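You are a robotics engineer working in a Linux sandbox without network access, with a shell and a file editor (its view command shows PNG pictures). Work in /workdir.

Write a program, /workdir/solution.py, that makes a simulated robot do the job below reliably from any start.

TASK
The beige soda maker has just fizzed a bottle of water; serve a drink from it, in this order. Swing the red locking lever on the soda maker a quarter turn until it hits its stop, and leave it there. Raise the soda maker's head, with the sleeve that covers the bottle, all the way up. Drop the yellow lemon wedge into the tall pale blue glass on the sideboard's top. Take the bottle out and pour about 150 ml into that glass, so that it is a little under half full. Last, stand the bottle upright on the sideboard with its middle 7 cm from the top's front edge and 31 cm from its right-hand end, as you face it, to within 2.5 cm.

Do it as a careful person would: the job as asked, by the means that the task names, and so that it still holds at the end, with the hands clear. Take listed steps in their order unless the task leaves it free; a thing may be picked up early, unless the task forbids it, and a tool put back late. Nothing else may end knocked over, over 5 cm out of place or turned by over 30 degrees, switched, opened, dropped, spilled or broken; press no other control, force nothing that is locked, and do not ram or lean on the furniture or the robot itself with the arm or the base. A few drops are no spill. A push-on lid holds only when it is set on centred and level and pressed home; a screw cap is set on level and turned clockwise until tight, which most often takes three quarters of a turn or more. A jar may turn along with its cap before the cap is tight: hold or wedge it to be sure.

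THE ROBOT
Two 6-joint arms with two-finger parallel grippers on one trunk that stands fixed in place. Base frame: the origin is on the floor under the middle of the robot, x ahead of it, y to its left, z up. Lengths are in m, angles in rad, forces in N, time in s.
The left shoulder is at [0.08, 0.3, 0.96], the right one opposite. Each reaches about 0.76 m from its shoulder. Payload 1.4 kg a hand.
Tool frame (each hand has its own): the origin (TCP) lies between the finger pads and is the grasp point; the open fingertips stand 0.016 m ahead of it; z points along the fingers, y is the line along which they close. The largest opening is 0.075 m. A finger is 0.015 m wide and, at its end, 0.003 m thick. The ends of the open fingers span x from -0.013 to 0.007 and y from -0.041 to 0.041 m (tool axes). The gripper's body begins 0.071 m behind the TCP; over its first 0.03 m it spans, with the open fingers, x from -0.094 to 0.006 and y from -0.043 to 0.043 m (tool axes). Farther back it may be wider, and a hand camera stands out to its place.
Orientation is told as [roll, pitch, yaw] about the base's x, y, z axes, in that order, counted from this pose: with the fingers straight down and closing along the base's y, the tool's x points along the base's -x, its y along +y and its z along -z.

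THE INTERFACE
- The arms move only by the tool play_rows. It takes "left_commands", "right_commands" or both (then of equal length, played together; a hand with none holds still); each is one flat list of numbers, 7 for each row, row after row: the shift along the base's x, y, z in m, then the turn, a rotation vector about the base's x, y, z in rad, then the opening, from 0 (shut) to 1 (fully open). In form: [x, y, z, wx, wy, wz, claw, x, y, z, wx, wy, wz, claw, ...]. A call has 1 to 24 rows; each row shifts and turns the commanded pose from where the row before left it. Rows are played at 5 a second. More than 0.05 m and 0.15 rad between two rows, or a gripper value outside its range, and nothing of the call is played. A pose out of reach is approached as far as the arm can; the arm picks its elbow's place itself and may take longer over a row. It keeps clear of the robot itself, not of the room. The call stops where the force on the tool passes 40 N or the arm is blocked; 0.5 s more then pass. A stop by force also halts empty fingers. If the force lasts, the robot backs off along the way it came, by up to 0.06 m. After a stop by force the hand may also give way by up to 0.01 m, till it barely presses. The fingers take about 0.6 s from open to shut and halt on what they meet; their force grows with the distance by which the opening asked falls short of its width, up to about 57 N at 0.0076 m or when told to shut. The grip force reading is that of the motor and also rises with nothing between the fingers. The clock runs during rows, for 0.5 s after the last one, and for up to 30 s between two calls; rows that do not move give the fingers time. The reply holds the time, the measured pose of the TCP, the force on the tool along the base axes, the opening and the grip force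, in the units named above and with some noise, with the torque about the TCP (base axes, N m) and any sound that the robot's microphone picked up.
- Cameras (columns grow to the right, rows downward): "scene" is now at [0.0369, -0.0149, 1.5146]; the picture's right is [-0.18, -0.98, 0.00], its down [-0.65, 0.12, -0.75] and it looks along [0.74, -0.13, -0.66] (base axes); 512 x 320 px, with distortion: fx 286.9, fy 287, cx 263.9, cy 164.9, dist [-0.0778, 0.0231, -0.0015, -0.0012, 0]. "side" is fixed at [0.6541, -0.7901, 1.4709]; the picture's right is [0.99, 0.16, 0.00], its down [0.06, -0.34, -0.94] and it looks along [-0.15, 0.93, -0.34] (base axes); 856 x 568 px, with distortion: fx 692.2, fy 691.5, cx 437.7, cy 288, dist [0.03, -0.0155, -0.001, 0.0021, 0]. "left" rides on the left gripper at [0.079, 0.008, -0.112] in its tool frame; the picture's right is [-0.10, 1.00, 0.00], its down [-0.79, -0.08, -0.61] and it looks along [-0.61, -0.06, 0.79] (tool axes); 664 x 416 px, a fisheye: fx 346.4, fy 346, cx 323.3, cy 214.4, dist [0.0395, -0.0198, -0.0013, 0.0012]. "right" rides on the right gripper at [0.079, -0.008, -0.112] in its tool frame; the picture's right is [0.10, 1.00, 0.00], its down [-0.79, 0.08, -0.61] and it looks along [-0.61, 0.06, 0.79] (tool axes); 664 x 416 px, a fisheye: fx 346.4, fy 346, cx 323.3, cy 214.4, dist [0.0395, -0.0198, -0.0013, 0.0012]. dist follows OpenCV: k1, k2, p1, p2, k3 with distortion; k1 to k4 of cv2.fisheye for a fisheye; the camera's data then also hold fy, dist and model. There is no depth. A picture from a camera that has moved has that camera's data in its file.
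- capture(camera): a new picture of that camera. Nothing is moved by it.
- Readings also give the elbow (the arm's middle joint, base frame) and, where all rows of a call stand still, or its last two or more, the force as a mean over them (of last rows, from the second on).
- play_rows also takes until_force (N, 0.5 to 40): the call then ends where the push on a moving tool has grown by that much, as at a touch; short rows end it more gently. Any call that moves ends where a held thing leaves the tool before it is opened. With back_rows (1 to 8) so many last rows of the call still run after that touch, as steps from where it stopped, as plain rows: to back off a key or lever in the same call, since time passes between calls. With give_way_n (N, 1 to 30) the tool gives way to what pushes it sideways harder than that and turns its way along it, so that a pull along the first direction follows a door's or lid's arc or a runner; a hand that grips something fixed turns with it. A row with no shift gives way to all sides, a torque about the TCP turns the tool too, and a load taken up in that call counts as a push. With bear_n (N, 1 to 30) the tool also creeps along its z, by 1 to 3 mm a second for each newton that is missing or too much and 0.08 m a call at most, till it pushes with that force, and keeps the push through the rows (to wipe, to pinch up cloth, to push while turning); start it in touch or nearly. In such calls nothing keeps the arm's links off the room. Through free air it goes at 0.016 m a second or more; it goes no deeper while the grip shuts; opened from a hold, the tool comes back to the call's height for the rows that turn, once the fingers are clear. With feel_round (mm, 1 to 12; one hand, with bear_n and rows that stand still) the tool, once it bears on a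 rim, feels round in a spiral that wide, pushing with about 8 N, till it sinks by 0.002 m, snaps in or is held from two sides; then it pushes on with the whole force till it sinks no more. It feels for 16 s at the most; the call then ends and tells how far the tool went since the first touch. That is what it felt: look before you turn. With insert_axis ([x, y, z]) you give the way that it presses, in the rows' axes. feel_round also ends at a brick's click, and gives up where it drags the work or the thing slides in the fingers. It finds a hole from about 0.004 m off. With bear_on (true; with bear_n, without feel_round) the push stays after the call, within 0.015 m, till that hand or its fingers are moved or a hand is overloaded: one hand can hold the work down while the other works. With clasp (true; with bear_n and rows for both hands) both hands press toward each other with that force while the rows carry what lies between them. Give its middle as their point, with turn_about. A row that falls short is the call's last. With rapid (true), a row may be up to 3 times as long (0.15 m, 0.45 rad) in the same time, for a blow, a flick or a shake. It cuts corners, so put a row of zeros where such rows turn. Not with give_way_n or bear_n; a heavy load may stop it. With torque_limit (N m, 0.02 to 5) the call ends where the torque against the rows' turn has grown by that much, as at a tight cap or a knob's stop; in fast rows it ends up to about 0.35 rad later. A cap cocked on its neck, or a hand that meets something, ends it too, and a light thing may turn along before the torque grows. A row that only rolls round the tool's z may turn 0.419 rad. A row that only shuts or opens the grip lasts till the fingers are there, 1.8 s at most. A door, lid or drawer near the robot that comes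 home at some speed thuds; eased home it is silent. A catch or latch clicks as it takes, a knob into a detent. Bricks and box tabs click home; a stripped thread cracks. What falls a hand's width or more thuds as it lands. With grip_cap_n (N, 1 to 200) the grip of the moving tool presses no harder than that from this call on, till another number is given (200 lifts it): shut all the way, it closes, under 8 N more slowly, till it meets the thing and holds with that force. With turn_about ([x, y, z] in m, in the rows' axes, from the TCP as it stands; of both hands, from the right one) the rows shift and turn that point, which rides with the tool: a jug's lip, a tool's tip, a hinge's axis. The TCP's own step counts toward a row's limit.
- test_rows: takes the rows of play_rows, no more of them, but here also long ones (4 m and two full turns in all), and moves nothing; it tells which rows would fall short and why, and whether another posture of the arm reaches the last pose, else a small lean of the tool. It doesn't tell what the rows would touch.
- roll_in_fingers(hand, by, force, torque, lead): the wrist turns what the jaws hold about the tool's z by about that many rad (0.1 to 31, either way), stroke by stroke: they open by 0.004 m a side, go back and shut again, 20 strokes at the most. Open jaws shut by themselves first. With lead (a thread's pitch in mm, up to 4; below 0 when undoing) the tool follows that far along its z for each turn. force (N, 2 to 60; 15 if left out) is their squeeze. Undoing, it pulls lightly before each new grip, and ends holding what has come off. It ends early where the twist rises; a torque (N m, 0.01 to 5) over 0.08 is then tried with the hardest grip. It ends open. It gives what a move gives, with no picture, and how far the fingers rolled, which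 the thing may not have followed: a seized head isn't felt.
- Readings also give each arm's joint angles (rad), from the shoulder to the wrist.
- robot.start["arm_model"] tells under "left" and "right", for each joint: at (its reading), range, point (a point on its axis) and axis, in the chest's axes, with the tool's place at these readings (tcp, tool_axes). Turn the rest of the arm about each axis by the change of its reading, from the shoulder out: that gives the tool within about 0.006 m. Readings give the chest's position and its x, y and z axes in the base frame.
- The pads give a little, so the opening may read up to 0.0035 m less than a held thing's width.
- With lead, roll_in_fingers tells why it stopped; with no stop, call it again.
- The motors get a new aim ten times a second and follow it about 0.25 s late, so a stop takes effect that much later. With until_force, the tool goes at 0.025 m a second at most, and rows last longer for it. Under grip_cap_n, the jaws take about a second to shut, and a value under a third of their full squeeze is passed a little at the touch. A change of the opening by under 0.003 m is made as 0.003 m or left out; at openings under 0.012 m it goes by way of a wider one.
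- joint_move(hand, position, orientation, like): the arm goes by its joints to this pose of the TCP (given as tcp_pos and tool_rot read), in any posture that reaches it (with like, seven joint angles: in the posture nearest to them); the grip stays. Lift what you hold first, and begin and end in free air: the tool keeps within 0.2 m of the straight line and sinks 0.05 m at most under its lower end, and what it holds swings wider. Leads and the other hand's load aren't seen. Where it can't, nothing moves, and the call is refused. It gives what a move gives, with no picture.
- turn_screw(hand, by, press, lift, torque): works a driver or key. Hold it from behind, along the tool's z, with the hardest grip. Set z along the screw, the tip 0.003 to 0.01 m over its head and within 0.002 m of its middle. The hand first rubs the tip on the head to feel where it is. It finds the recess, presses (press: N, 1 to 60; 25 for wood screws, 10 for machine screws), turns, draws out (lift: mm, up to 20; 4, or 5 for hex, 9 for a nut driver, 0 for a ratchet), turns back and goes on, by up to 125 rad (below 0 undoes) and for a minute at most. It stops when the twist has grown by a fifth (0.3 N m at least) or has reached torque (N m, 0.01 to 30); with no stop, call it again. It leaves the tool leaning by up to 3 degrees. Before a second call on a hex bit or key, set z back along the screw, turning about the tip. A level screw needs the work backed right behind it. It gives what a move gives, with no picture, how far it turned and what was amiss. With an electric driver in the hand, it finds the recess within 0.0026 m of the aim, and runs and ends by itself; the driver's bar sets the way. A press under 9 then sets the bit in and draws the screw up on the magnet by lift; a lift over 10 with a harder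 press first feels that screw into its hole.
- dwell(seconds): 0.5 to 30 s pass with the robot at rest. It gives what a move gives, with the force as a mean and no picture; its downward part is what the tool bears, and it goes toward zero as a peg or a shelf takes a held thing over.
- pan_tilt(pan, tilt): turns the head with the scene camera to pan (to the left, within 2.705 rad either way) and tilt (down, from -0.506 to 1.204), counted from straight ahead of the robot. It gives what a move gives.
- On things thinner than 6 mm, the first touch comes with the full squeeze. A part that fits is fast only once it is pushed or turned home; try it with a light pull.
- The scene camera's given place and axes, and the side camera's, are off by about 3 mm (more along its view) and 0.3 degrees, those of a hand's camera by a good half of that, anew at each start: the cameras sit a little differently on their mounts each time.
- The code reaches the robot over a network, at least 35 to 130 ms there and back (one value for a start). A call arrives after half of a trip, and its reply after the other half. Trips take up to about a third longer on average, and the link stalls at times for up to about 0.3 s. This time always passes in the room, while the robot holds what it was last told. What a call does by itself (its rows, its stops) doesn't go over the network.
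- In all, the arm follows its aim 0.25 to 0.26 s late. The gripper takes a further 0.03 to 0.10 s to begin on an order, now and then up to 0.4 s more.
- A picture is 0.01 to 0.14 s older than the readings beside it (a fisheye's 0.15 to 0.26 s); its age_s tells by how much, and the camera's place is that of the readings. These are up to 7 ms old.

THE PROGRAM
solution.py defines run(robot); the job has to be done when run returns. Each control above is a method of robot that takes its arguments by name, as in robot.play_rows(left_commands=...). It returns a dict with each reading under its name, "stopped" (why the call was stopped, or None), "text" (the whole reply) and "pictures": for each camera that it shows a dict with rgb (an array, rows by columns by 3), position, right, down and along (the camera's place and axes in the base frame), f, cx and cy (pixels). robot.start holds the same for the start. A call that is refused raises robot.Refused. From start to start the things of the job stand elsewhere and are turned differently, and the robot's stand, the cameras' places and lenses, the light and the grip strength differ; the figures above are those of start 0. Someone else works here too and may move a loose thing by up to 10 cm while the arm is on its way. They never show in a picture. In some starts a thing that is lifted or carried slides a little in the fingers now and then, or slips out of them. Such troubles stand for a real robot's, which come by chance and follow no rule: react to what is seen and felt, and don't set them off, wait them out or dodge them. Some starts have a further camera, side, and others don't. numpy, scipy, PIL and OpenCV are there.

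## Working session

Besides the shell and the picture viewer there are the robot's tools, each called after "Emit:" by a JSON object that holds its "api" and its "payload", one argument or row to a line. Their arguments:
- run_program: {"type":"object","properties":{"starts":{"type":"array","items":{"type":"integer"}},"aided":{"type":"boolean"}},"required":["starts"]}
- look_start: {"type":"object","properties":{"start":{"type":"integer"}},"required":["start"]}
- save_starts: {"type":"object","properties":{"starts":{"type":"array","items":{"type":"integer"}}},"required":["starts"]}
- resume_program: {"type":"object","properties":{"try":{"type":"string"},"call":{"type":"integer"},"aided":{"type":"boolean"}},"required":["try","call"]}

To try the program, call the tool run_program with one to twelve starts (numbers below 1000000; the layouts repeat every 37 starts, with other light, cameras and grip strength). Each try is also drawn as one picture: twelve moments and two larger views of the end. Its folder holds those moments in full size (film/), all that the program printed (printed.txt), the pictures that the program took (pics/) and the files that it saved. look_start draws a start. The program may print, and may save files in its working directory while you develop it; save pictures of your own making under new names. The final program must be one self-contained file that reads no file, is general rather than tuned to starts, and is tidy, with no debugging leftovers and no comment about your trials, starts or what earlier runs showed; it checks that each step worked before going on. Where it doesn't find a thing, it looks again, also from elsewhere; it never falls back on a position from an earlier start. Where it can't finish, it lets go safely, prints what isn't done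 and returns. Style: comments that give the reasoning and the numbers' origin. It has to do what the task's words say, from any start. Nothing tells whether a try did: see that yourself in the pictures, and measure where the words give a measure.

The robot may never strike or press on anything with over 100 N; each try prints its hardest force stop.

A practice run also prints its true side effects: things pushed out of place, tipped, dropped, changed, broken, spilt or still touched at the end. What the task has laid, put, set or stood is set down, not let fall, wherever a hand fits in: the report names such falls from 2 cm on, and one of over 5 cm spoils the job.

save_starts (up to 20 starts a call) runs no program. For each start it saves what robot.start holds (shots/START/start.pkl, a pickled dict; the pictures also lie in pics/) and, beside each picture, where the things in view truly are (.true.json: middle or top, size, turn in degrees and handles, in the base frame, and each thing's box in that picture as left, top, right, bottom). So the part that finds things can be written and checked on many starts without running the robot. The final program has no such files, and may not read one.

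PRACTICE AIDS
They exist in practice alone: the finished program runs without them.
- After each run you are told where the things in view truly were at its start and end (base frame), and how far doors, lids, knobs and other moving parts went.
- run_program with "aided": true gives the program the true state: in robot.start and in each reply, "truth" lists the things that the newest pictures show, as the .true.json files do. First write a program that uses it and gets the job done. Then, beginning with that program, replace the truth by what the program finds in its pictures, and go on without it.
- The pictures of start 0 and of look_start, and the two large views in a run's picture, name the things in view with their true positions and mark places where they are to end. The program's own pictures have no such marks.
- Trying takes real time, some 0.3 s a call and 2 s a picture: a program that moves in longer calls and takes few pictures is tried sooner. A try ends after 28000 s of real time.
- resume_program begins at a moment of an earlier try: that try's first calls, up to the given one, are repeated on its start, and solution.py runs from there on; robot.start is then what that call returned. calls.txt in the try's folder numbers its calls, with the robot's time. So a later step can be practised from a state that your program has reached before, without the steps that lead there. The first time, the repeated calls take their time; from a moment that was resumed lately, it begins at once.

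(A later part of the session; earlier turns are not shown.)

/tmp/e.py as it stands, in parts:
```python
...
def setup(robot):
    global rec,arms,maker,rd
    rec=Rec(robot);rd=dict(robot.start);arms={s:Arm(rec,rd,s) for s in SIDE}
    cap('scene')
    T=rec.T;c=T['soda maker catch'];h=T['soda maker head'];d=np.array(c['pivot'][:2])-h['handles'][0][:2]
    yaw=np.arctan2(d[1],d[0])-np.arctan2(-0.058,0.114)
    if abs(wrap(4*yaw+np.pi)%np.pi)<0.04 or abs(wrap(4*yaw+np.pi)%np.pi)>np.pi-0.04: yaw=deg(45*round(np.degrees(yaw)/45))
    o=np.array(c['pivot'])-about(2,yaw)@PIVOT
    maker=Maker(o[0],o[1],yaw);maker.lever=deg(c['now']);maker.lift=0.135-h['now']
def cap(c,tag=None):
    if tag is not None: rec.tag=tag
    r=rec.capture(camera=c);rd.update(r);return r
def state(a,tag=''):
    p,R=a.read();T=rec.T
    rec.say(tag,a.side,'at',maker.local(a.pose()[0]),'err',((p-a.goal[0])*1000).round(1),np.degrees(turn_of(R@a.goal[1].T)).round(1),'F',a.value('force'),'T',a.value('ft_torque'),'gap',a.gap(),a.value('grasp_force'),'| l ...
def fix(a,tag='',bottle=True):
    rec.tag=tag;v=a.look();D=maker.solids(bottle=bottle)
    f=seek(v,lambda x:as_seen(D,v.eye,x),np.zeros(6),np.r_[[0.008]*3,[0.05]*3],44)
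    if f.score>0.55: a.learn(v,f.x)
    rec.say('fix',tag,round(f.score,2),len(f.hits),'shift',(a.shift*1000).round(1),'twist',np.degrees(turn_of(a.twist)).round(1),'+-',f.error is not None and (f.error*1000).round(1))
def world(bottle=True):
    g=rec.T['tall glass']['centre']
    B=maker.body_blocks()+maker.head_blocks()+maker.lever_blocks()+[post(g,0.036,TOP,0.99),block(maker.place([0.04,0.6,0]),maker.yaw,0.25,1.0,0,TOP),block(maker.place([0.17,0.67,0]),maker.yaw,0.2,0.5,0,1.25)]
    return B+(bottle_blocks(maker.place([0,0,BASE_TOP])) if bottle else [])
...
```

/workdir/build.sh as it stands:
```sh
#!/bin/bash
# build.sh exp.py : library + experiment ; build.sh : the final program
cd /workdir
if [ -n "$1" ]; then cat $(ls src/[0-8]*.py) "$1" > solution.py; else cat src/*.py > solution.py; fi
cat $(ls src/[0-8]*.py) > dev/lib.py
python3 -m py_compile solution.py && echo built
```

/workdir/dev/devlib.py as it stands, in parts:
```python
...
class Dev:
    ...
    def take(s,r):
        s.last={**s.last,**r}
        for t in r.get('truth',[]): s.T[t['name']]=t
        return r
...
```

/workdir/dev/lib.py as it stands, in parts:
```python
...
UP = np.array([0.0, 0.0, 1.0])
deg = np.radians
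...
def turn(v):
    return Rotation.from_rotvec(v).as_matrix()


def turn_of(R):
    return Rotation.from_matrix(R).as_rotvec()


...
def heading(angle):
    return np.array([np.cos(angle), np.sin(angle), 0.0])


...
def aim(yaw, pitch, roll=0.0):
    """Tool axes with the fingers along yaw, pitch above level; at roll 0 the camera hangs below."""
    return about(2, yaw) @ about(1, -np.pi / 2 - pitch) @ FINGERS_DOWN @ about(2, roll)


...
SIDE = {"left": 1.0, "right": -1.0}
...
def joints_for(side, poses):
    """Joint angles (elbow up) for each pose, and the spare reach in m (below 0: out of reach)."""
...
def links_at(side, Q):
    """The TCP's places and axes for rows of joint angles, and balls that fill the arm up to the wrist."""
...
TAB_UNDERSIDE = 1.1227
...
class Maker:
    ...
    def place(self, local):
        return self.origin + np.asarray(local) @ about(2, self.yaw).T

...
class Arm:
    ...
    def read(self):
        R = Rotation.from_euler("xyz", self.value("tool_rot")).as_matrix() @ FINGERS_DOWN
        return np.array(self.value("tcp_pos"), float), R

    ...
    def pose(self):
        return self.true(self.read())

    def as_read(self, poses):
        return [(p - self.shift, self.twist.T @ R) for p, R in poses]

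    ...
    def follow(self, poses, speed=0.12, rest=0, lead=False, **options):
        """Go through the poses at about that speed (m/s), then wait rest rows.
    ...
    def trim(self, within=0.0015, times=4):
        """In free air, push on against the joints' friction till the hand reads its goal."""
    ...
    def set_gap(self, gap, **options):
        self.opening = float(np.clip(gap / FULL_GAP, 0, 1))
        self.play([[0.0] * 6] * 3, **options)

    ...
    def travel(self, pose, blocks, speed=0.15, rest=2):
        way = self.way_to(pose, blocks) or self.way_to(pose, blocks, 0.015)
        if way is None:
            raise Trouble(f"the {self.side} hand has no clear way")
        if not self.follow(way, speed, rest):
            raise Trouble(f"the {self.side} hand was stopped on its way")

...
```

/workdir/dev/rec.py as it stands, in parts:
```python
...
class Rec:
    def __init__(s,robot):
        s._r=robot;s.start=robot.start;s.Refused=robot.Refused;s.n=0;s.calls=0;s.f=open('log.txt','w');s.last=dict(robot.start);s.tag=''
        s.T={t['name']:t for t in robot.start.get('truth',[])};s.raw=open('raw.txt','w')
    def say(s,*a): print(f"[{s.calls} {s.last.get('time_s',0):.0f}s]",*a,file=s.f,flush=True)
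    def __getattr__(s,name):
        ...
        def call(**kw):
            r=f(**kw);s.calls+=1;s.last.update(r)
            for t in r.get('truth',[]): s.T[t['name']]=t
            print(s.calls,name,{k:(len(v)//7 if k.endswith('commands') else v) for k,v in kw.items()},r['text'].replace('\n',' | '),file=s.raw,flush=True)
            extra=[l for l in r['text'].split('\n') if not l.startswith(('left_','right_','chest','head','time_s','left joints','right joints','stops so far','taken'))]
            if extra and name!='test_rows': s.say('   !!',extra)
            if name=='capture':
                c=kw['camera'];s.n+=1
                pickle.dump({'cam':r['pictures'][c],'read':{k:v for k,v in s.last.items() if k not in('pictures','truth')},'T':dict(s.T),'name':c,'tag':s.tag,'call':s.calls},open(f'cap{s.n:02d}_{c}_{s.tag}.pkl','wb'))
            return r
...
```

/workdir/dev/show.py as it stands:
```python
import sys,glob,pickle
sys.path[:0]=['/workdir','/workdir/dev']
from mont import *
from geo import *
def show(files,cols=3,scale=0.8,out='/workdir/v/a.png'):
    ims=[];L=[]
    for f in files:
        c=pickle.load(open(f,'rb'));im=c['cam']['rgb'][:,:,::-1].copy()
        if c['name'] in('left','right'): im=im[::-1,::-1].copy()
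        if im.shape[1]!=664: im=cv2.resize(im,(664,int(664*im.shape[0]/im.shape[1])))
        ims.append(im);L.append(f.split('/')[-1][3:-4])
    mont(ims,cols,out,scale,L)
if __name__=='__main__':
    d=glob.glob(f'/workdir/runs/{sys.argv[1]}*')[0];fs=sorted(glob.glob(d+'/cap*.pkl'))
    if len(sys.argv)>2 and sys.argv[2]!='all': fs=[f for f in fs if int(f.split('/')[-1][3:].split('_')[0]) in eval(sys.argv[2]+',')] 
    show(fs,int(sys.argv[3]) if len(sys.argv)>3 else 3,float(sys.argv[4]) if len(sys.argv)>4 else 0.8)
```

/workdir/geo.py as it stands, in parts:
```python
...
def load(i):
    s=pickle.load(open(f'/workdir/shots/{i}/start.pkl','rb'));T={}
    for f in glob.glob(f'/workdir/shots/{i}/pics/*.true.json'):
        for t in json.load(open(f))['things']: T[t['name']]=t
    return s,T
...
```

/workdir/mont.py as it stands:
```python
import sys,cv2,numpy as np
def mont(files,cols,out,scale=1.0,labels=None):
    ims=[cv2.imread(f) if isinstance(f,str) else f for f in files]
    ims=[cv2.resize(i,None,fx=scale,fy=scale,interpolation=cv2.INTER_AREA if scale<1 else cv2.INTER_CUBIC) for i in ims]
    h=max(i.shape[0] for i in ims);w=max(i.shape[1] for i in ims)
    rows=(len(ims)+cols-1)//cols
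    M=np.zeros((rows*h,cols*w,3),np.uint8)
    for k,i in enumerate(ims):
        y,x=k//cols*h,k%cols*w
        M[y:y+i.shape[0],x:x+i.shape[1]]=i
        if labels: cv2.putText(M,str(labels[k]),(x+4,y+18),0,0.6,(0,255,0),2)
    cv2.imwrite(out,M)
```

```bash
cd /workdir; sed -i "s/for t in r.get('truth',\[\]): s.T\[t\['name'\]\]=t/s.take(r.get('truth',[]))/; s/s.T={t\['name'\]:t for t in robot.start.get('truth',\[\])};/s.T={};s.take(robot.start.get('truth',[]));/" dev/rec.py
python3 - <<'E'
s=open('/workdir/dev/rec.py').read()
s=s.replace("    def say(","    def take(s,L):\n        for t in L:\n            if t.get('centre',[0,0,0])[2]<1.45: s.T[t['name']]=t\n    def say(")
open('/workdir/dev/rec.py','w').write(s)
E
cat > dev/e1.py <<'E'
def run(robot):
    setup(robot);a=arms['right'];a.opening=0.0;a.shift=np.array([12,1.1,-21])/1000;a.twist=turn(deg([-2.8,2.2,0.1]))
    state(a,'begin');p,R=a.pose();n=heading(maker.yaw+deg(100))
    for k in (10,20,30):
        a.follow([(p-k*0.001*n,R)],0.03);cap('scene',f'off{k}');state(a,f'off{k}')
    a.follow([(p-0.03*n-0.06*R[:,2],R)],0.05,2);cap('scene','after');state(a,'after');maker.lever=deg(90);fix(a,'after')
    a.follow([(p-0.03*n-0.14*R[:,2],R)])
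    R=aim(maker.yaw+deg(15),0,deg(90));a.set_gap(0.075)
    sign=-np.sign(R[2,1]);tipv=R@[-0.003,sign*0.0375,0.016]
    tip=maker.place([-0.056,0,TAB_UNDERSIDE-0.008])
    a.travel((tip-tipv-0.06*R[:,2],R),world());fix(a,'tab')
    a.follow([(tip-tipv,R)],0.05,1);a.trim();state(a,'under')
    for dz in (0.008,0.015,0.025,0.035,0.05,0.08,0.11,0.14,0.15,0.16,0.17,0.18):
        ok=a.follow([(tip-tipv+dz*UP,R)],0.04,lead=True);cap('scene',f'dz{dz*1000:.0f}');state(a,f'dz{dz}')
        if not ok or (dz>0.04 and rec.T['soda maker head']['now']>0.133): break
    fix(a,'top');cap('side')
    p,_=a.pose()
    a.follow([(p-0.012*UP,R),(p-0.012*UP-0.08*R[:,2],R)],0.05,3);cap('right','up');state(a,'up')
    rec.dwell(seconds=10);cap('scene','end');state(a,'end')
E
cat dev/exp_common.py dev/e1.py > /tmp/e.py; ./build.sh /tmp/e.py
```

```text
built
```

Emit:
{"api": "resume_program", "payload": {
  "try": "runs/006_start23",
  "call": 57,
  "aided": true
}}

```text
start 23: the program ran to its end; ended at 88 s after 34 calls; force stops 0; side effects: none; picture: runs/007_start23/film.png
truly, at the start (base frame, m): soda maker catch middle [0.706, -0.026, 1.176], turned to 0.0 degrees (shut 0.0, open 90.0); soda maker head middle [0.657, 0.027, 1.132], slid to 0.135 (shut 0.0, open 0.138); lemon wedge middle [0.568, 0.121, 0.867], turned -161.0 degrees; tall glass middle [0.622, -0.183, 0.925], turned 136.0 degrees; soda bottle middle [0.656, 0.027, 0.989], turned 180.0 degrees; sideboard top [0.511, 0.76, 0.86], turned -180.0 degrees; filter spigot middle [0.644, 0.287, 1.044], turned to 0.0 degrees (shut 0.0, open 60.0); linen cupboard drawer middle [0.624, 0.1, 0.733], slid to 0.0 (shut 0.0, open 0.304); water filter middle [0.734, 0.287, 0.99], turned -90.0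 degrees; dispenser knob middle [0.606, 0.62, 1.026], turned to 0.0 degrees (shut 0.0, open 360.0); filter reservoir middle [0.756, 0.287, 1.145], turned -90.0 degrees; cereal dispenser middle [0.676, 0.62, 1.035], turned -90.0 degrees
truly, at the end (base frame, m): soda maker catch middle [0.706, -0.033, 1.176], turned to 90.0 degrees (shut 0.0, open 90.0); soda maker head middle [0.659, 0.023, 1.132], slid to 0.135 (shut 0.0, open 0.138); lemon wedge middle [0.568, 0.121, 0.867], turned -161.0 degrees; tall glass middle [0.622, -0.183, 0.925], turned 136.0 degrees; soda bottle middle [0.658, 0.023, 0.989], turned -178.0 degrees; sideboard top [0.511, 0.76, 0.86], turned -180.0 degrees; fizz button middle [0.663, 0.024, 1.159], slid to -0.0 (shut 0.0, open 0.003); soda maker middle [0.703, 0.024, 1.08], turned -88.0 degrees; filter spigot middle [0.644, 0.287, 1.044], turned to 0.0 degrees (shut 0.0, open 60.0); filter reservoir middle [0.756, 0.287, 1.145], turned -90.0 degrees; water filter middle [0.734, 0.287, 0.99], turned -90.0 degrees; linen cupboard drawer middle [0.624, 0.1, 0.733], slid to 0.0 (shut 0.0, open 0.304)
truly, parts that move: soda maker catch turns from 0 (shut) to 90 (open) degrees: 0 at the start, 0 to 90 on the way, 90 at the end; soda maker head slides from 0 (shut) to 138 (open) mm: 135 at the start, 135 to 135 on the way, 135 at the end; filter spigot turns from 0 (shut) to 60 (open) degrees: 0 at the start, 0 to 0 on the way, 0 at the end; linen cupboard drawer slides from 0 (shut) to 304 (open) mm: 0 at the start, 0 to 0 on the way, 0 at the end; dispenser knob turns from 0 (shut) to 360 (open) degrees: 0 at the start, 0 to 0 on the way, 0 at the end; fizz button slides from 0 (shut) to 3 (open) mm: -0 at the start, -0 to -0 on the way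, -0 at the end
```

```bash
cd /workdir; cat runs/007_start23/log.txt | cut -c1-250; ls runs/007_start23; python3 dev/show.py 007 "6,7,11,12,13,14,15" 3 0.8
```

```text
[1 49s] begin right at [ 0.0707 -0.0675  1.1791] err [0. 0. 0.] [0. 0. 0.] F [-22.6, -7.8, -6.7] T [0.03, 0.11, 0.03] gap 0.0 44.0 | lever 90.0 piv [0.71, -0.033, 1.16] head 0.135
[3 50s] off10 right at [ 0.0717 -0.0654  1.1687] err [ -1.2  12.  -10.4] [-0.3  1.1  1.5] F [10.6, 2.9, 2.2] T [-0.04, 0.2, -0.09] gap 0.0 43.5 | lever 90.0 piv [0.71, -0.033, 1.16] head 0.135
[5 51s] off20 right at [ 0.0723 -0.0722  1.1685] err [ -2.4  15.  -10.6] [-0.4  0.9  1.9] F [1.6, -0.2, -1.4] T [0.03, 0.03, -0.03] gap 0.0 44.0 | lever 90.0 piv [0.71, -0.033, 1.16] head 0.135
[7 52s] off30 right at [ 0.073  -0.0828  1.1713] err [-3.3 14.1 -7.8] [-0.4  0.8  1.8] F [4.1, 1.1, 0.3] T [0.02, 0.1, -0.08] gap 0.0 43.8 | lever 90.0 piv [0.71, -0.033, 1.16] head 0.135
[9 55s] after right at [ 0.0205 -0.1118  1.1789] err [-3.3 14.1 -0.7] [-0.4  0.2  1.8] F [8.6, 1.6, 3.6] T [-0.01, 0.1, -0.03] gap 0.0 44.3 | lever 90.0 piv [0.71, -0.033, 1.16] head 0.135
[10 55s] fix after 0.55 375 shift [ 12.    1.1 -21. ] twist [-2.8  2.2  0.1] +- [0.5 0.8 1.2 2.  5.2 3.3]
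[14 62s] fix tab 0.7 790 shift [ 10.1   2.3 -19.8] twist [-4.8  2.3 -0.3] +- [0.5 0.7 0.5 0.9 1.7 2.3]
[18 67s] under right at [-0.0726 -0.0005  1.1526] err [-0.3  0.8  0.4] [-0.3 -0.   0.6] F [-2.6, -2.5, 0.8] T [-0.06, -0.03, 0.01] gap 0.075 0.1 | lever 90.0 piv [0.71, -0.033, 1.16] head 0.135
[20 68s] dz0.008 right at [-0.0712 -0.0008  1.1567] err [ 1.1  0.5 -3.5] [-0.   0.3  0.4] F [-6.3, -3.1, -2.4] T [0.02, -0.11, 0.01] gap 0.075 0.0 | lever 90.0 piv [0.71, -0.033, 1.16] head 0.135
[22 69s] dz0.015 right at [-0.0705 -0.      1.1611] err [ 1.7  1.3 -6.1] [-0.1  0.6  0.3] F [-3.9, -2.4, -2.7] T [-0.01, -0.05, 0.07] gap 0.075 0.0 | lever 90.0 piv [0.71, -0.033, 1.16] head 0.135
[24 70s] dz0.025 right at [-0.0693  0.0007  1.1623] err [  2.9   2.1 -14.9] [-0.8  1.8  0.3] F [-4.7, -2.6, -3.8] T [0.1, -0.11, 0.04] gap 0.075 0.1 | lever 90.0 piv [0.71, -0.033, 1.16] head 0.135
[26 71s] dz0.035 right at [-0.0687  0.0009  1.1626] err [  3.5   2.3 -24.6] [-1.7  3.1  0.3] F [-3.6, -1.0, -4.4] T [0.15, -0.12, 0.06] gap 0.075 0.1 | lever 90.0 piv [0.71, -0.033, 1.16] head 0.135
[28 72s] dz0.05 right at [-0.0675  0.0017  1.1626] err [  4.7   3.1 -39.6] [-2.9  5.2  0.3] F [-6.0, -3.2, -7.3] T [0.14, -0.18, 0.07] gap 0.075 0.0 | lever 90.0 piv [0.71, -0.033, 1.16] head 0.135
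[29 72s] fix top 0.68 810 shift [  8.9   3.7 -22.5] twist [-4.8  2.5  0.4] +- [0.3 0.5 0.3 0.7 1.5 1.9]
[32 77s] up right at [-0.148  -0.0041  1.1412] err [-2.6 13.4 -6.7] [-0.5  0.5  2.3] F [4.8, 2.1, 0.8] T [-0.03, 0.05, 0.07] gap 0.075 0.1 | lever 90.0 piv [0.71, -0.033, 1.16] head 0.135
[34 88s] end right at [-0.148  -0.0041  1.1412] err [-2.6 13.4 -6.7] [-0.5  0.5  2.3] F [4.8, 2.1, 0.8] T [-0.03, 0.05, 0.07] gap 0.075 0.1 | lever 90.0 piv [0.71, -0.033, 1.16] head 0.135
calls.txt
cap01_scene_.pkl
cap02_scene_off10.pkl
cap03_scene_off20.pkl
cap04_scene_off30.pkl
cap05_scene_after.pkl
cap06_right_after.pkl
cap07_right_tab.pkl
cap08_scene_dz8.pkl
cap09_scene_dz15.pkl
cap10_scene_dz25.pkl
cap11_scene_dz35.pkl
cap12_scene_dz50.pkl
cap13_right_top.pkl
cap14_side_top.pkl
cap15_right_up.pkl
cap16_scene_end.pkl
film
film.png
log.txt
pics
printed.txt
raw.txt
solution.py
```

View /workdir/v/a.png

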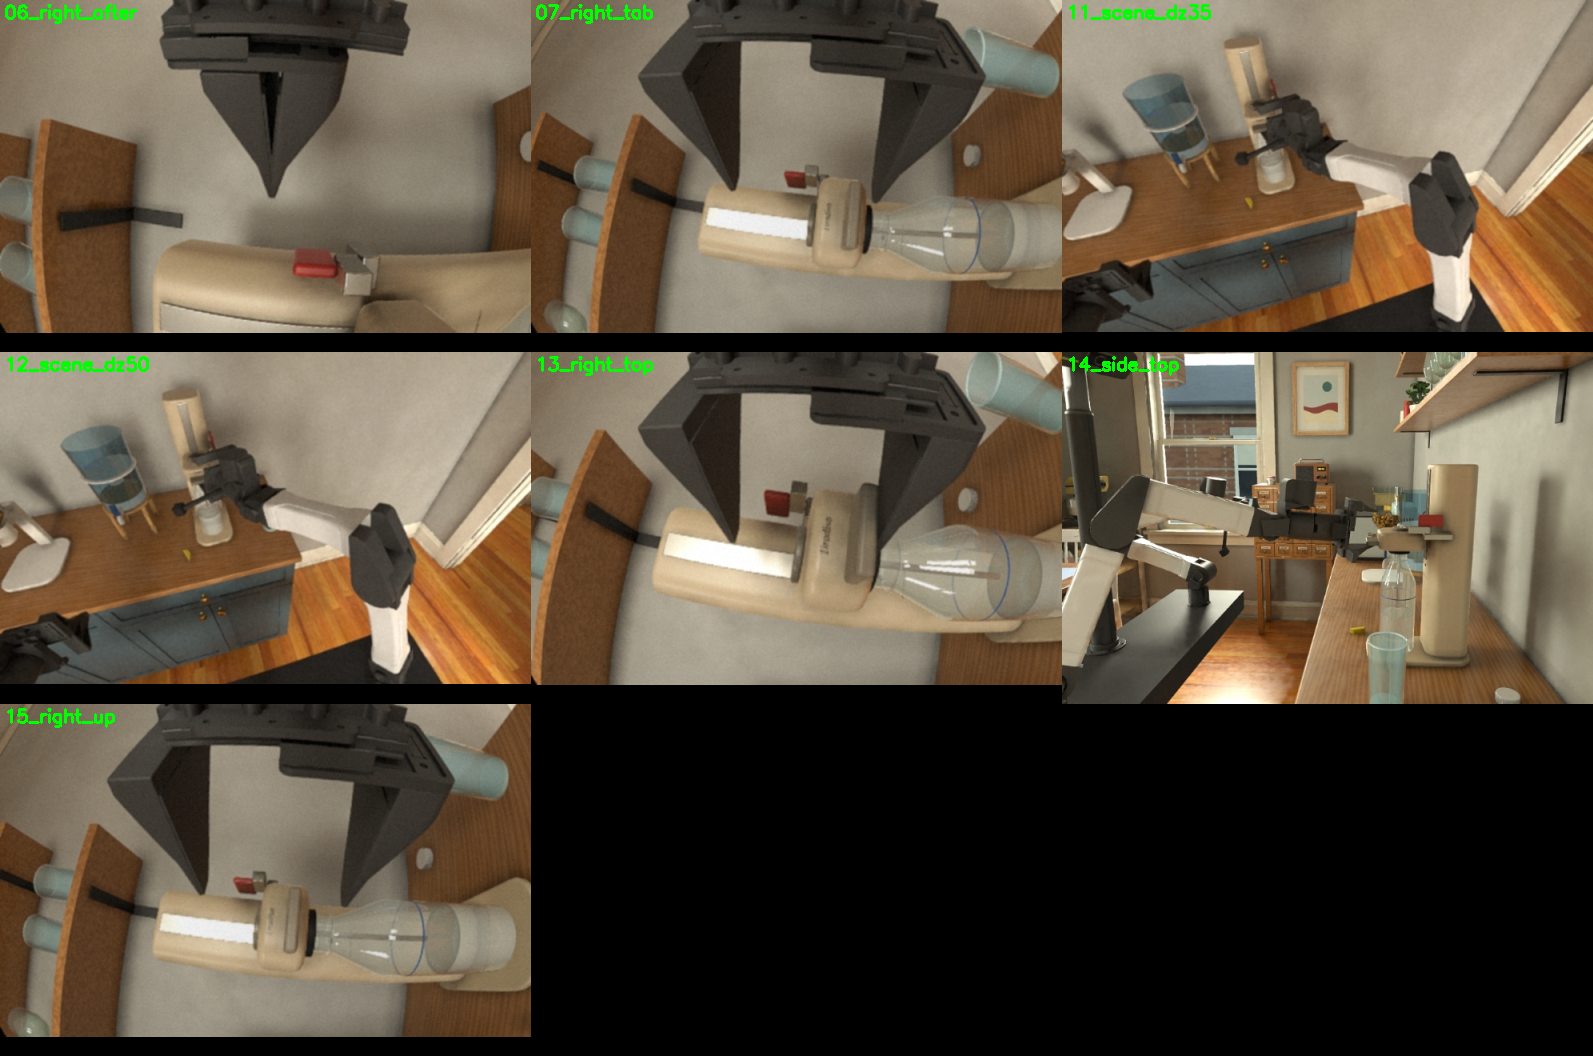

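```bash
cd /workdir; cat > /tmp/q.py <<'E'
import re,sys,json,numpy as np
sys.path[:0]=['/workdir/dev']
from lib import *
np.set_printoptions(precision=3,suppress=True,linewidth=200)
def rows(f,side='right'):
    out=[]
    for l in open(f):
        if 'play_rows' not in l and 'dwell' not in l: continue
        d={k:json.loads(v) for k,v in re.findall(side+r'_([a-z_ ]+): (\[[^\]]*\]|[-\d.]+)',l)}
        d['n']=int(l.split()[0]);d['l']=l;out.append(d)
    return out
if __name__=='__main__':
  for r in rows('runs/007_start23/raw.txt'):
    if 15<=r['n']<=28:
        q=np.delete(r['joint angles'],2);print(r['n'],q,r['tcp_pos'],r['force'],r['ft_torque'])
  for r in rows('runs/005_start23/raw.txt')[-14:]:
        q=np.delete(r['joint angles'],2);print(r['n'],q,r['tcp_pos'],r['force'],r['ft_torque'],'STOP' if 'stopped' in r['l'] else '')
E
python3 /tmp/q.py; tail -25 runs/005_start23/log.txt | cut -c1-220
```

```text
15 [ 0.569  0.36   1.663 -0.529  1.806  1.614] [0.5671, 0.0292, 1.1752] [-4.4, -2.2, -1.4] [-0.01, -0.05, -0.01]
16 [ 0.552  0.36   1.662 -0.517  1.803  1.62 ] [0.5728, 0.0208, 1.172] [-5.4, -2.7, -2.0] [0.0, -0.08, 0.0]
17 [ 0.548  0.363  1.66  -0.515  1.806  1.62 ] [0.5748, 0.019, 1.1717] [-7.4, -4.8, -2.2] [-0.01, -0.08, 0.07]
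18 [ 0.546  0.361  1.658 -0.515  1.806  1.62 ] [0.5754, 0.0179, 1.1724] [-2.6, -2.5, 0.8] [-0.06, -0.03, 0.01]
19 [ 0.546  0.361  1.639 -0.49   1.808  1.627] [0.5768, 0.0176, 1.1765] [-6.3, -3.1, -2.4] [0.02, -0.11, 0.01]
21 [ 0.546  0.361  1.616 -0.459  1.812  1.628] [0.5774, 0.0184, 1.1809] [-3.9, -2.4, -2.7] [-0.01, -0.05, 0.07]
23 [ 0.546  0.361  1.587 -0.405  1.812  1.628] [0.5786, 0.0192, 1.1821] [-4.7, -2.6, -3.8] [0.1, -0.11, 0.04]
25 [ 0.546  0.36   1.562 -0.354  1.812  1.628] [0.5792, 0.0194, 1.1824] [-3.6, -1.0, -4.4] [0.15, -0.12, 0.06]
27 [ 0.546  0.361  1.518 -0.271  1.812  1.628] [0.5804, 0.0202, 1.1824] [-6.0, -3.2, -7.3] [0.14, -0.18, 0.07]
40 [ 0.595  0.143  1.899 -0.539  1.869  1.597] [0.5182, 0.0017, 1.1814] [0.6, -0.9, 2.9] [-0.03, 0.06, 0.04] 
42 [ 0.55   0.342  1.674 -0.515  1.824  1.613] [0.5718, 0.0147, 1.1765] [-5.6, -2.8, -1.6] [-0.06, -0.07, -0.06] 
43 [ 0.546  0.356  1.663 -0.511  1.817  1.623] [0.575, 0.0156, 1.1738] [-3.8, -1.3, 0.0] [-0.07, 0.01, -0.04] 
45 [ 0.546  0.354  1.642 -0.485  1.815  1.623] [0.5757, 0.016, 1.1778] [-1.9, -1.1, -2.4] [0.02, -0.13, -0.02] 
47 [ 0.545  0.354  1.62  -0.454  1.815  1.623] [0.5768, 0.0163, 1.1817] [-1.9, 0.5, -0.8] [-0.01, -0.03, 0.01] 
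49 [ 0.545  0.353  1.581 -0.377  1.815  1.623] [0.5783, 0.0171, 1.1822] [-4.3, -1.6, -3.3] [0.06, -0.13, -0.03] 
51 [ 0.545  0.358  1.487 -0.197  1.813  1.623] [0.5802, 0.0185, 1.1822] [-5.4, -3.2, -7.6] [0.13, -0.07, 0.0] 
53 [0.545 0.396 1.323 0.044 1.813 1.623] [0.5845, 0.0214, 1.1814] [-7.1, -4.9, -12.3] [0.33, -0.2, -0.07] 
55 [0.546 0.443 1.197 0.239 1.812 1.616] [0.5855, 0.0226, 1.168] [-0.7, -0.1, -0.1] [-0.06, 0.09, 0.04] STOP
57 [0.546 0.487 1.101 0.302 1.81  1.602] [0.5908, 0.0268, 1.1731] [-4.4, -2.4, -5.3] [0.03, 0.09, -0.01] STOP
59 [0.546 0.517 1.052 0.339 1.819 1.597] [0.5954, 0.0276, 1.1706] [-7.0, -4.0, -4.9] [0.1, -0.03, 0.0] STOP
61 [0.546 0.532 1.012 0.379 1.817 1.592] [0.5956, 0.0283, 1.1698] [-6.1, -4.0, -8.8] [0.19, -0.2, 0.05] STOP
63 [0.546 0.546 0.977 0.419 1.815 1.588] [0.5958, 0.0286, 1.1692] [-8.7, -5.1, -10.7] [0.27, -0.26, 0.04] STOP
65 [0.592 0.211 1.51  0.119 1.892 1.602] [0.5342, 0.0051, 1.1776] [-0.2, -1.3, -1.3] [-0.07, 0.13, 0.01] STOP
[28 29s] th70 right at [ 0.0568 -0.0824  1.1888] err [-1.  -0.1  0.8] [-0.1 -0.   0.3] F [-11.7, -4.2, -4.1] T [0.01, -0.1, 0.07] gap 0.0 43.6 | lever 69.3 piv [0.71, -0.033, 1.16] head 0.135
[30 30s] th80 right at [ 0.0598 -0.0809  1.1892] err [ 0.4 -1.9  1.2] [-0.1 -0.2 -0.2] F [-15.5, -4.8, -4.8] T [0.02, -0.14, 0.04] gap 0.0 43.9 | lever 75.3 piv [0.71, -0.033, 1.16] head 0.135
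[32 31s] th90 right at [ 0.0623 -0.0809  1.1911] err [ 1.9 -5.5  3.1] [ 0.  -0.5 -0.9] F [-12.5, -4.8, -3.5] T [0.02, -0.12, 0.05] gap 0.0 43.9 | lever 75.3 piv [0.71, -0.033, 1.16] head 0.135
[34 32s] th100 right at [ 0.0646 -0.0807  1.1925] err [ 3.8 -9.   4.5] [ 0.1 -0.6 -1.3] F [-12.8, -5.6, -4.4] T [-0.02, -0.09, 0.06] gap 0.0 43.3 | lever 75.7 piv [0.71, -0.033, 1.16] head 0.135
[36 35s] after right at [ 0.0143 -0.1001  1.1794] err [ 4.9  2.5 -8.6] [-0.4  1.3 -0.4] F [7.3, 1.4, 1.7] T [-0.04, 0.03, -0.05] gap 0.0 44.0 | lever 77.3 piv [0.71, -0.033, 1.16] head 0.135
[37 35s] fix after 0.7 506 shift [  7.    7.4 -20.5] twist [-2.9  2.2 -1.7] +- [0.3 0.5 0.7 1.1 3.  2.2]
[41 41s] fix tab 0.68 829 shift [  8.5  10.5 -20.5] twist [-4.7  2.2 -2.3] +- [0.5 0.7 0.4 0.8 1.7 2.1]
[43 44s] under right at [-0.0725 -0.0009  1.1533] err [-0.3  0.4  1.1] [ 0.  -0.2  0. ] F [-3.8, -1.3, 0.0] T [-0.07, 0.01, -0.04] gap 0.075 0.1 | lever 77.3 piv [0.71, -0.033, 1.16] head 0.135
[46 46s] dz0.008 right at [-0.0718 -0.0005  1.1573] err [ 0.4  0.8 -2.9] [-0.2  0.   0.1] F [-1.9, -1.1, -2.4] T [0.02, -0.13, -0.02] gap 0.075 0.0 | lever 77.3 piv [0.71, -0.033, 1.16] head 0.135
[48 47s] dz0.015 right at [-0.0707 -0.0002  1.1612] err [ 1.5  1.1 -6. ] [-0.4  0.5  0.1] F [-1.9, 0.5, -0.8] T [-0.01, -0.03, 0.01] gap 0.075 0.1 | lever 77.3 piv [0.71, -0.033, 1.16] head 0.135
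[50 48s] dz0.03 right at [-0.0692  0.0006  1.1617] err [  3.    1.9 -20.5] [-1.5  2.2  0.1] F [-4.3, -1.6, -3.3] T [0.06, -0.13, -0.03] gap 0.075 0.0 | lever 77.3 piv [0.71, -0.033, 1.16] head 0.135
[52 49s] dz0.06 right at [-0.0673  0.002   1.1617] err [  4.9   3.3 -50.5] [-4.1  6.7  0.1] F [-5.4, -3.2, -7.6] T [0.13, -0.07, 0.0] gap 0.075 0.0 | lever 77.3 piv [0.71, -0.033, 1.16] head 0.135
[54 51s] dz0.1 right at [-0.063   0.0049  1.1609] err [  9.2   6.2 -91.3] [-7.6 12.4  0.1] F [-7.1, -4.9, -12.3] T [0.33, -0.2, -0.07] gap 0.075 0.5 | lever 77.3 piv [0.71, -0.033, 1.16] head 0.135
[55 53s]    !! ['stopped in row 4 (right hand): the arm was blocked (hand on something outside); the commanded pose is now the measured one']
[56 53s] dz0.125 right at [-0.062   0.0061  1.1475] err [0. 0. 0.] [0. 0. 0.] F [-0.7, -0.1, -0.1] T [-0.06, 0.09, 0.04] gap 0.075 0.2 | lever 77.3 piv [0.71, -0.033, 1.16] head 0.135
[57 58s]    !! ['stopped in row 18 (right hand): the arm was blocked (hand on something outside); the commanded pose is now the measured one']
[58 58s] dz0.135 right at [-0.0567  0.0103  1.1526] err [0. 0. 0.] [0. 0. 0.] F [-4.4, -2.4, -5.3] T [0.03, 0.09, -0.01] gap 0.075 0.0 | lever 77.3 piv [0.705, -0.032, 1.16] head 0.135
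[59 64s]    !! ['stopped in row 22 (right hand): the arm was blocked (hand on something outside); the commanded pose is now the measured one']
[60 64s] dz0.14 right at [-0.0521  0.0111  1.1501] err [0. 0. 0.] [0. 0. 0.] F [-7.0, -4.0, -4.9] T [0.1, -0.03, 0.0] gap 0.075 0.0 | lever 77.3 piv [0.7, -0.031, 1.16] head 0.135
[61 70s]    !! ['stopped in row 23 (right hand): the arm was blocked (hand on something outside); the commanded pose is now the measured one']
[62 70s] dz0.145 right at [-0.0519  0.0118  1.1493] err [0. 0. 0.] [0. 0. 0.] F [-6.1, -4.0, -8.8] T [0.19, -0.2, 0.05] gap 0.075 1.0 | lever 77.3 piv [0.698, -0.031, 1.16] head 0.135
[63 75s]    !! ['stopped in row 20 (right hand): the arm was blocked (hand on something outside); the commanded pose is now the measured one']
[64 75s] dz0.15 right at [-0.0517  0.0121  1.1487] err [0. 0. 0.] [0. 0. 0.] F [-8.7, -5.1, -10.7] T [0.27, -0.26, 0.04] gap 0.075 0.1 | lever 77.3 piv [0.698, -0.03, 1.16] head 0.135
[65 81s]    !! ['stopped in row 24 (right hand): the arm was blocked (hand on something outside); the commanded pose is now the measured one']
[66 81s] up right at [-0.1133 -0.0114  1.1571] err [0. 0. 0.] [0. 0. 0.] F [-0.2, -1.3, -1.3] T [-0.07, 0.13, 0.01] gap 0.075 0.1 | lever 77.3 piv [0.66, -0.042, 1.16] head 0.135
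```

```bash
cd /workdir; cat > dev/rec.py <<'E'
# development only: logs calls and keeps pictures with the truth
import pickle,time,sys,glob,os
import numpy as np
np.set_printoptions(precision=4,suppress=True,linewidth=200)
def key(r): return (round(r.get('time_s',0),1),tuple(r['left_tcp_pos']),tuple(r['right_tcp_pos']))
class Rec:
    def __init__(s,robot):
        s._r=robot;s.start=robot.start;s.Refused=robot.Refused;s.n=0;s.calls=0;s.f=open('log.txt','w');s.last=dict(robot.start);s.tag=''
        s.T={};s.take(robot.start.get('truth',[]));s.raw=open('raw.txt','w');s.snap=None;s.states=open('states.pkl','wb')
    def take(s,L):
        for t in L:
            if t.get('centre',[0,0,0])[2]<1.45: s.T[t['name']]=t
    def say(s,*a): print(f"[{s.calls} {s.last.get('time_s',0):.0f}s]",*a,file=s.f,flush=True)
    def restored(s):
        if 'left_tcp_pos' not in s.start: return None
        k=key(s.start);out=None
        for f in sorted(glob.glob('/workdir/runs/*/states.pkl')):
            with open(f,'rb') as h:
                try:
                    while 1:
                        kk,st=pickle.load(h)
                        if kk==k: out=st
                except Exception: pass
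        return out
    def __getattr__(s,name):
        f=getattr(s._r,name)
        def call(**kw):
            r=f(**kw);s.calls+=1;s.last.update(r)
            s.take(r.get('truth',[]))
            if s.snap and 'left_tcp_pos' in r: pickle.dump((key(r),s.snap()),s.states);s.states.flush()
            print(s.calls,name,{k:(len(v)//7 if k.endswith('commands') else v) for k,v in kw.items()},r['text'].replace('\n',' | '),file=s.raw,flush=True)
            extra=[l for l in r['text'].split('\n') if not l.startswith(('left_','right_','chest','head','time_s','left joints','right joints','stops so far','taken'))]
            if extra and name!='test_rows': s.say('   !!',extra)
            if name=='capture':
                c=kw['camera'];s.n+=1
                pickle.dump({'cam':r['pictures'][c],'read':{k:v for k,v in s.last.items() if k not in('pictures','truth')},'T':dict(s.T),'name':c,'tag':s.tag,'call':s.calls},open(f'cap{s.n:02d}_{c}_{s.tag}.pkl','wb'))
            return r
        return call
E
python3 - <<'E'
s=open('/workdir/dev/exp_common.py').read()
s=s.replace("    cap('scene')\n","""    st=rec.restored()
    if st:
        for k in SIDE: arms[k].__dict__.update(st[k])
        rec.say('restored')
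    rec.snap=lambda:{k:{n:v for n,v in arms[k].__dict__.items() if n in('shift','twist','told','goal','opening')} for k in SIDE}
    cap('scene')
""")
s+='''
STIFF=np.array([80,80,80,16,10,10.])
def jac(side,q):
    P,R,_=links_at(side,q+np.vstack([np.zeros(6),1e-4*np.eye(6)]))
    return np.array([np.r_[P[k]-P[0],turn_of(R[k]@R[0].T)] for k in range(1,7)]).T/1e-4
def pushing(a,pose,F,at=np.zeros(3)):
    q=joints_for(a.side,a.as_read([pose]))[0][0];J=jac(a.side,q)
    dq=J.T@np.r_[F,np.cross(at,F)]/STIFF
    P,R,_=links_at(a.side,np.array([q,q+dq]))
    return pose[0]+P[1]-P[0],R[1]@R[0].T@pose[1]
'''
open('/workdir/dev/exp_common.py','w').write(s)
E
cat > dev/e1.py <<'E'
def run(robot):
    setup(robot);a=arms['right'];a.shift=np.array([10,2.3,-20])/1000;a.twist=turn(deg([-4.8,2.3,-0.3]))
    R=aim(maker.yaw+deg(15),0,deg(90))
    sign=-np.sign(R[2,1]);tipv=R@[-0.003,sign*0.0375,0.016]
    tip=maker.place([-0.056,0,TAB_UNDERSIDE-0.008]);fix(a,'pre')
    a.follow([(tip-tipv,R)],0.05,1);a.trim(times=6);state(a,'under');p=tip-tipv+0.008*UP
    for F in (2,4,6,7,8,9,10,11,12,13,14,15,16):
        ok=a.follow([pushing(a,(p,R),F*UP,tipv)],0.04,lead=True);cap('scene',f'F{F}');state(a,f'F{F}');rec.say('   pitch',np.degrees(np.arcsin(a.pose()[1][2,2])),rec.T['soda bottle'])
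        if not ok or rec.T['soda maker head']['now']<0.13: break
    if ok:
      for dz in (0.02,0.04,0.06,0.08,0.1,0.12,0.13,0.14,0.15):
        ok=a.follow([pushing(a,(p+dz*UP,R),F*UP,tipv)],0.04,lead=True);cap('scene',f'dz{dz*1000:.0f}');state(a,f'dz{dz}');rec.say('   pitch',np.degrees(np.arcsin(a.pose()[1][2,2])),rec.T['soda bottle'])
        if not ok: break
    fix(a,'top');cap('side')
    p,_=a.pose()
    a.follow([(p-0.012*UP,R),(p-0.012*UP-0.08*R[:,2],R)],0.05,3,lead=True);cap('right','up');state(a,'up')
    rec.dwell(seconds=10);cap('scene','end');state(a,'end')
E
cat dev/exp_common.py dev/e1.py > /tmp/e.py; ./build.sh /tmp/e.py; sed -n 68,76p runs/007_start23/calls.txt
```

```text
built
68 56.9 s play_rows
69 58.6 s play_rows
70 61.5 s play_rows
71 61.6 s capture
72 64.4 s play_rows
73 65.2 s play_rows
74 66.1 s play_rows
75 66.9 s play_rows
76 68.0 s play_rows
```

Emit:
{"api": "resume_program", "payload": {
  "try": "runs/007_start23",
  "call": 70,
  "aided": true
}}

```text
start 23: the program ran to its end; ended at 89 s after 21 calls; force stops 0; side effects: none; picture: runs/008_start23/film.png
truly, at the start (base frame, m): soda maker catch middle [0.706, -0.026, 1.176], turned to 0.0 degrees (shut 0.0, open 90.0); soda maker head middle [0.657, 0.027, 1.132], slid to 0.135 (shut 0.0, open 0.138); lemon wedge middle [0.568, 0.121, 0.867], turned -161.0 degrees; tall glass middle [0.622, -0.183, 0.925], turned 136.0 degrees; soda bottle middle [0.656, 0.027, 0.989], turned 180.0 degrees; sideboard top [0.511, 0.76, 0.86], turned -180.0 degrees; filter spigot middle [0.644, 0.287, 1.044], turned to 0.0 degrees (shut 0.0, open 60.0); linen cupboard drawer middle [0.624, 0.1, 0.733], slid to 0.0 (shut 0.0, open 0.304); water filter middle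 [0.734, 0.287, 0.99], turned -90.0 degrees; dispenser knob middle [0.606, 0.62, 1.026], turned to 0.0 degrees (shut 0.0, open 360.0); filter reservoir middle [0.756, 0.287, 1.145], turned -90.0 degrees; cereal dispenser middle [0.676, 0.62, 1.035], turned -90.0 degrees
truly, at the end (base frame, m): soda maker catch middle [0.706, -0.033, 1.176], turned to 90.0 degrees (shut 0.0, open 90.0); soda maker head middle [0.659, 0.023, 1.132], slid to 0.135 (shut 0.0, open 0.138); lemon wedge middle [0.568, 0.121, 0.867], turned -161.0 degrees; tall glass middle [0.622, -0.183, 0.925], turned 136.0 degrees; soda bottle middle [0.658, 0.023, 0.989], turned -178.0 degrees; sideboard top [0.511, 0.76, 0.86], turned -180.0 degrees; fizz button middle [0.663, 0.024, 1.159], slid to -0.0 (shut 0.0, open 0.003); soda maker middle [0.703, 0.024, 1.08], turned -88.0 degrees; filter spigot middle [0.644, 0.287, 1.044], turned to 0.0 degrees (shut 0.0, open 60.0); filter reservoir middle [0.756, 0.287, 1.145], turned -90.0 degrees; water filter middle [0.734, 0.287, 0.99], turned -90.0 degrees; linen cupboard drawer middle [0.624, 0.1, 0.733], slid to 0.0 (shut 0.0, open 0.304)
truly, parts that move: soda maker catch turns from 0 (shut) to 90 (open) degrees: 0 at the start, 0 to 90 on the way, 90 at the end; soda maker head slides from 0 (shut) to 138 (open) mm: 135 at the start, 135 to 135 on the way, 135 at the end; filter spigot turns from 0 (shut) to 60 (open) degrees: 0 at the start, 0 to 0 on the way, 0 at the end; linen cupboard drawer slides from 0 (shut) to 304 (open) mm: 0 at the start, 0 to 0 on the way, 0 at the end; dispenser knob turns from 0 (shut) to 360 (open) degrees: 0 at the start, 0 to 0 on the way, 0 at the end; fizz button slides from 0 (shut) to 3 (open) mm: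 -0 at the start, -0 to -0 on the way, -0 at the end
```

```bash
cd /workdir; cat runs/008_start23/log.txt | cut -c1-230 | sed "s/'name': 'soda bottle', //; s/'size.*'yaw'/yaw/"
```

```text
[2 62s] fix pre 0.67 790 shift [ 10.6   1.8 -20. ] twist [-4.8  2.1 -0.3] +- [0.5 0.7 0.5 0.9 1.7 2.3]
[7 68s] under right at [-0.072  -0.0013  1.1523] err [ 0.2 -0.   0.1] [ 0.1 -0.   0.1] F [-1.9, -0.4, -1.6] T [-0.1, 0.01, -0.01] gap 0.075 0.0 | lever 90.0 piv [0.71, -0.033, 1.16] head 0.135
[9 70s] F2 right at [-0.0723 -0.0005  1.1625] err [  3.4   3.  -21. ] [-1.4  2.1  0.2] F [-1.6, -0.7, -4.1] T [0.08, -0.12, 0.02] gap 0.075 0.0 | lever 90.0 piv [0.71, -0.033, 1.16] head 0.135
[9 70s]    pitch 0.8932708229534586 {'centre': [0.658, 0.023, 0.989], yaw: -178.0, 'tilt': 0, 'foot_top_z': [0.874, 1.104]}
[11 71s] F4 right at [-0.0717 -0.0006  1.1636] err [  8.5   5.6 -43.1] [-3.6  5.   0.3] F [-2.6, -1.4, -5.1] T [0.02, -0.03, 0.05] gap 0.075 0.0 | lever 90.0 piv [0.71, -0.033, 1.16] head 0.135
[11 71s]    pitch 0.8398236738528116 {'centre': [0.658, 0.023, 0.989], yaw: -178.0, 'tilt': 0, 'foot_top_z': [0.874, 1.104]}
[13 72s] F6 right at [-0.072   0.      1.1649] err [ 13.7   9.6 -64.7] [-6.   7.9  0.2] F [-2.5, -1.8, -8.0] T [-0.03, -0.01, 0.07] gap 0.075 0.1 | lever 90.0 piv [0.71, -0.033, 1.16] head 0.135
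[13 72s]    pitch 0.7332501062478916 {'centre': [0.658, 0.023, 0.989], yaw: -178.0, 'tilt': 0, 'foot_top_z': [0.874, 1.104]}
[14 74s]    !! ['stopped in row 2 (right hand): the arm was blocked (hand on something outside); the commanded pose is now the measured one']
[15 74s] F7 right at [-0.0712  0.0002  1.1562] err [0. 0. 0.] [0. 0. 0.] F [0.0, -0.2, 0.1] T [-0.1, 0.09, 0.0] gap 0.075 0.1 | lever 90.0 piv [0.71, -0.033, 1.16] head 0.135
[15 74s]    pitch -0.928079192452201 {'centre': [0.658, 0.023, 0.989], yaw: -178.0, 'tilt': 0, 'foot_top_z': [0.874, 1.104]}
[16 74s] fix top 0.66 821 shift [ 10.5   3.2 -22. ] twist [-4.8  2.5 -0. ] +- [0.3 0.5 0.3 0.8 1.4 1.9]
[19 78s] up right at [-0.1457 -0.0172  1.1463] err [2.7 2.1 4.1] [ 0.9 -0.5  0.1] F [3.9, 1.5, 0.8] T [-0.01, 0.05, 0.04] gap 0.075 0.1 | lever 90.0 piv [0.71, -0.033, 1.16] head 0.135
[21 89s] end right at [-0.1457 -0.0172  1.1463] err [2.7 2.1 4.1] [ 0.9 -0.5  0.1] F [3.9, 1.5, 0.8] T [-0.01, 0.05, 0.04] gap 0.075 0.1 | lever 90.0 piv [0.71, -0.033, 1.16] head 0.135
```

```bash
cd /workdir; sed -n 70,82p runs/008_start23/calls.txt; cat > dev/e1.py <<'E'
def run(robot):
    setup(robot);a=arms['right']
    R=aim(maker.yaw+deg(15),0,deg(90))
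    sign=-np.sign(R[2,1]);tipv=R@[-0.003,sign*0.0375,0.016]
    tip=maker.place([-0.056,0,TAB_UNDERSIDE-0.008])
    state(a,'under');p=tip-tipv+0.008*UP
    for F in (8,9,10,11,12,13,14,16):
        way=[pushing(a,(p,R),f*UP,tipv) for f in (2,4,6,F-1,F,F-1,6,4,2,1)]
        ok=a.follow(way,0.085,lead=True);cap('scene',f'F{F}');state(a,f'F{F}');rec.say('   pitch',np.degrees(np.arcsin(a.pose()[1][2,2])),rec.T['soda bottle'])
        if not ok or rec.T['soda maker head']['now']<0.11: break
    fix(a,'top');cap('side')
E
cat dev/exp_common.py dev/e1.py > /tmp/e.py; ./build.sh /tmp/e.py
```

```text
70 61.5 s play_rows
71 61.6 s capture
72 61.8 s capture
73 64.9 s play_rows
74 65.7 s play_rows
75 66.5 s play_rows
76 67.4 s play_rows
77 68.2 s play_rows
78 69.7 s play_rows
79 69.8 s capture
80 71.1 s play_rows
81 71.2 s capture
82 72.4 s play_rows
built
```

Emit:
{"api": "resume_program", "payload": {
  "try": "runs/008_start23",
  "call": 78,
  "aided": true
}}

```text
start 23: the program ran to its end; ended at 102 s after 19 calls; force stops 0; side effects: soda maker head is still touched; picture: runs/009_start23/film.png
truly, at the start (base frame, m): soda maker catch middle [0.706, -0.026, 1.176], turned to 0.0 degrees (shut 0.0, open 90.0); soda maker head middle [0.657, 0.027, 1.132], slid to 0.135 (shut 0.0, open 0.138); lemon wedge middle [0.568, 0.121, 0.867], turned -161.0 degrees; tall glass middle [0.622, -0.183, 0.925], turned 136.0 degrees; soda bottle middle [0.656, 0.027, 0.989], turned 180.0 degrees; sideboard top [0.511, 0.76, 0.86], turned -180.0 degrees; filter spigot middle [0.644, 0.287, 1.044], turned to 0.0 degrees (shut 0.0, open 60.0); linen cupboard drawer middle [0.624, 0.1, 0.733], slid to 0.0 (shut 0.0, open 0.304); water filter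 middle [0.734, 0.287, 0.99], turned -90.0 degrees; dispenser knob middle [0.606, 0.62, 1.026], turned to 0.0 degrees (shut 0.0, open 360.0); filter reservoir middle [0.756, 0.287, 1.145], turned -90.0 degrees; cereal dispenser middle [0.676, 0.62, 1.035], turned -90.0 degrees
truly, at the end (base frame, m): soda maker catch middle [0.705, -0.032, 1.176], turned to 90.0 degrees (shut 0.0, open 90.0); soda maker head middle [0.659, 0.025, 1.132], slid to 0.135 (shut 0.0, open 0.138); lemon wedge middle [0.568, 0.121, 0.867], turned -161.0 degrees; tall glass middle [0.622, -0.183, 0.925], turned 136.0 degrees; soda bottle middle [0.658, 0.025, 0.989], turned -179.0 degrees; sideboard top [0.511, 0.76, 0.86], turned -180.0 degrees; fizz button middle [0.663, 0.025, 1.159], slid to -0.0 (shut 0.0, open 0.003); soda maker middle [0.703, 0.026, 1.08], turned -89.0 degrees; filter spigot middle [0.644, 0.287, 1.044], turned to 0.0 degrees (shut 0.0, open 60.0); filter reservoir middle [0.756, 0.287, 1.145], turned -90.0 degrees; water filter middle [0.734, 0.287, 0.99], turned -90.0 degrees; lid middle [0.85, -0.15, 0.868], turned -180.0 degrees; linen cupboard drawer middle [0.624, 0.1, 0.733], slid to 0.0 (shut 0.0, open 0.304)
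truly, parts that move: soda maker catch turns from 0 (shut) to 90 (open) degrees: 0 at the start, 0 to 90 on the way, 90 at the end; soda maker head slides from 0 (shut) to 138 (open) mm: 135 at the start, 135 to 135 on the way, 135 at the end; filter spigot turns from 0 (shut) to 60 (open) degrees: 0 at the start, 0 to 0 on the way, 0 at the end; linen cupboard drawer slides from 0 (shut) to 304 (open) mm: 0 at the start, 0 to 0 on the way, 0 at the end; dispenser knob turns from 0 (shut) to 360 (open) degrees: 0 at the start, 0 to 0 on the way, 0 at the end; fizz button slides from 0 (shut) to 3 (open) mm: -0 at the start, -0 to -0 on the way, -0 at the end
```

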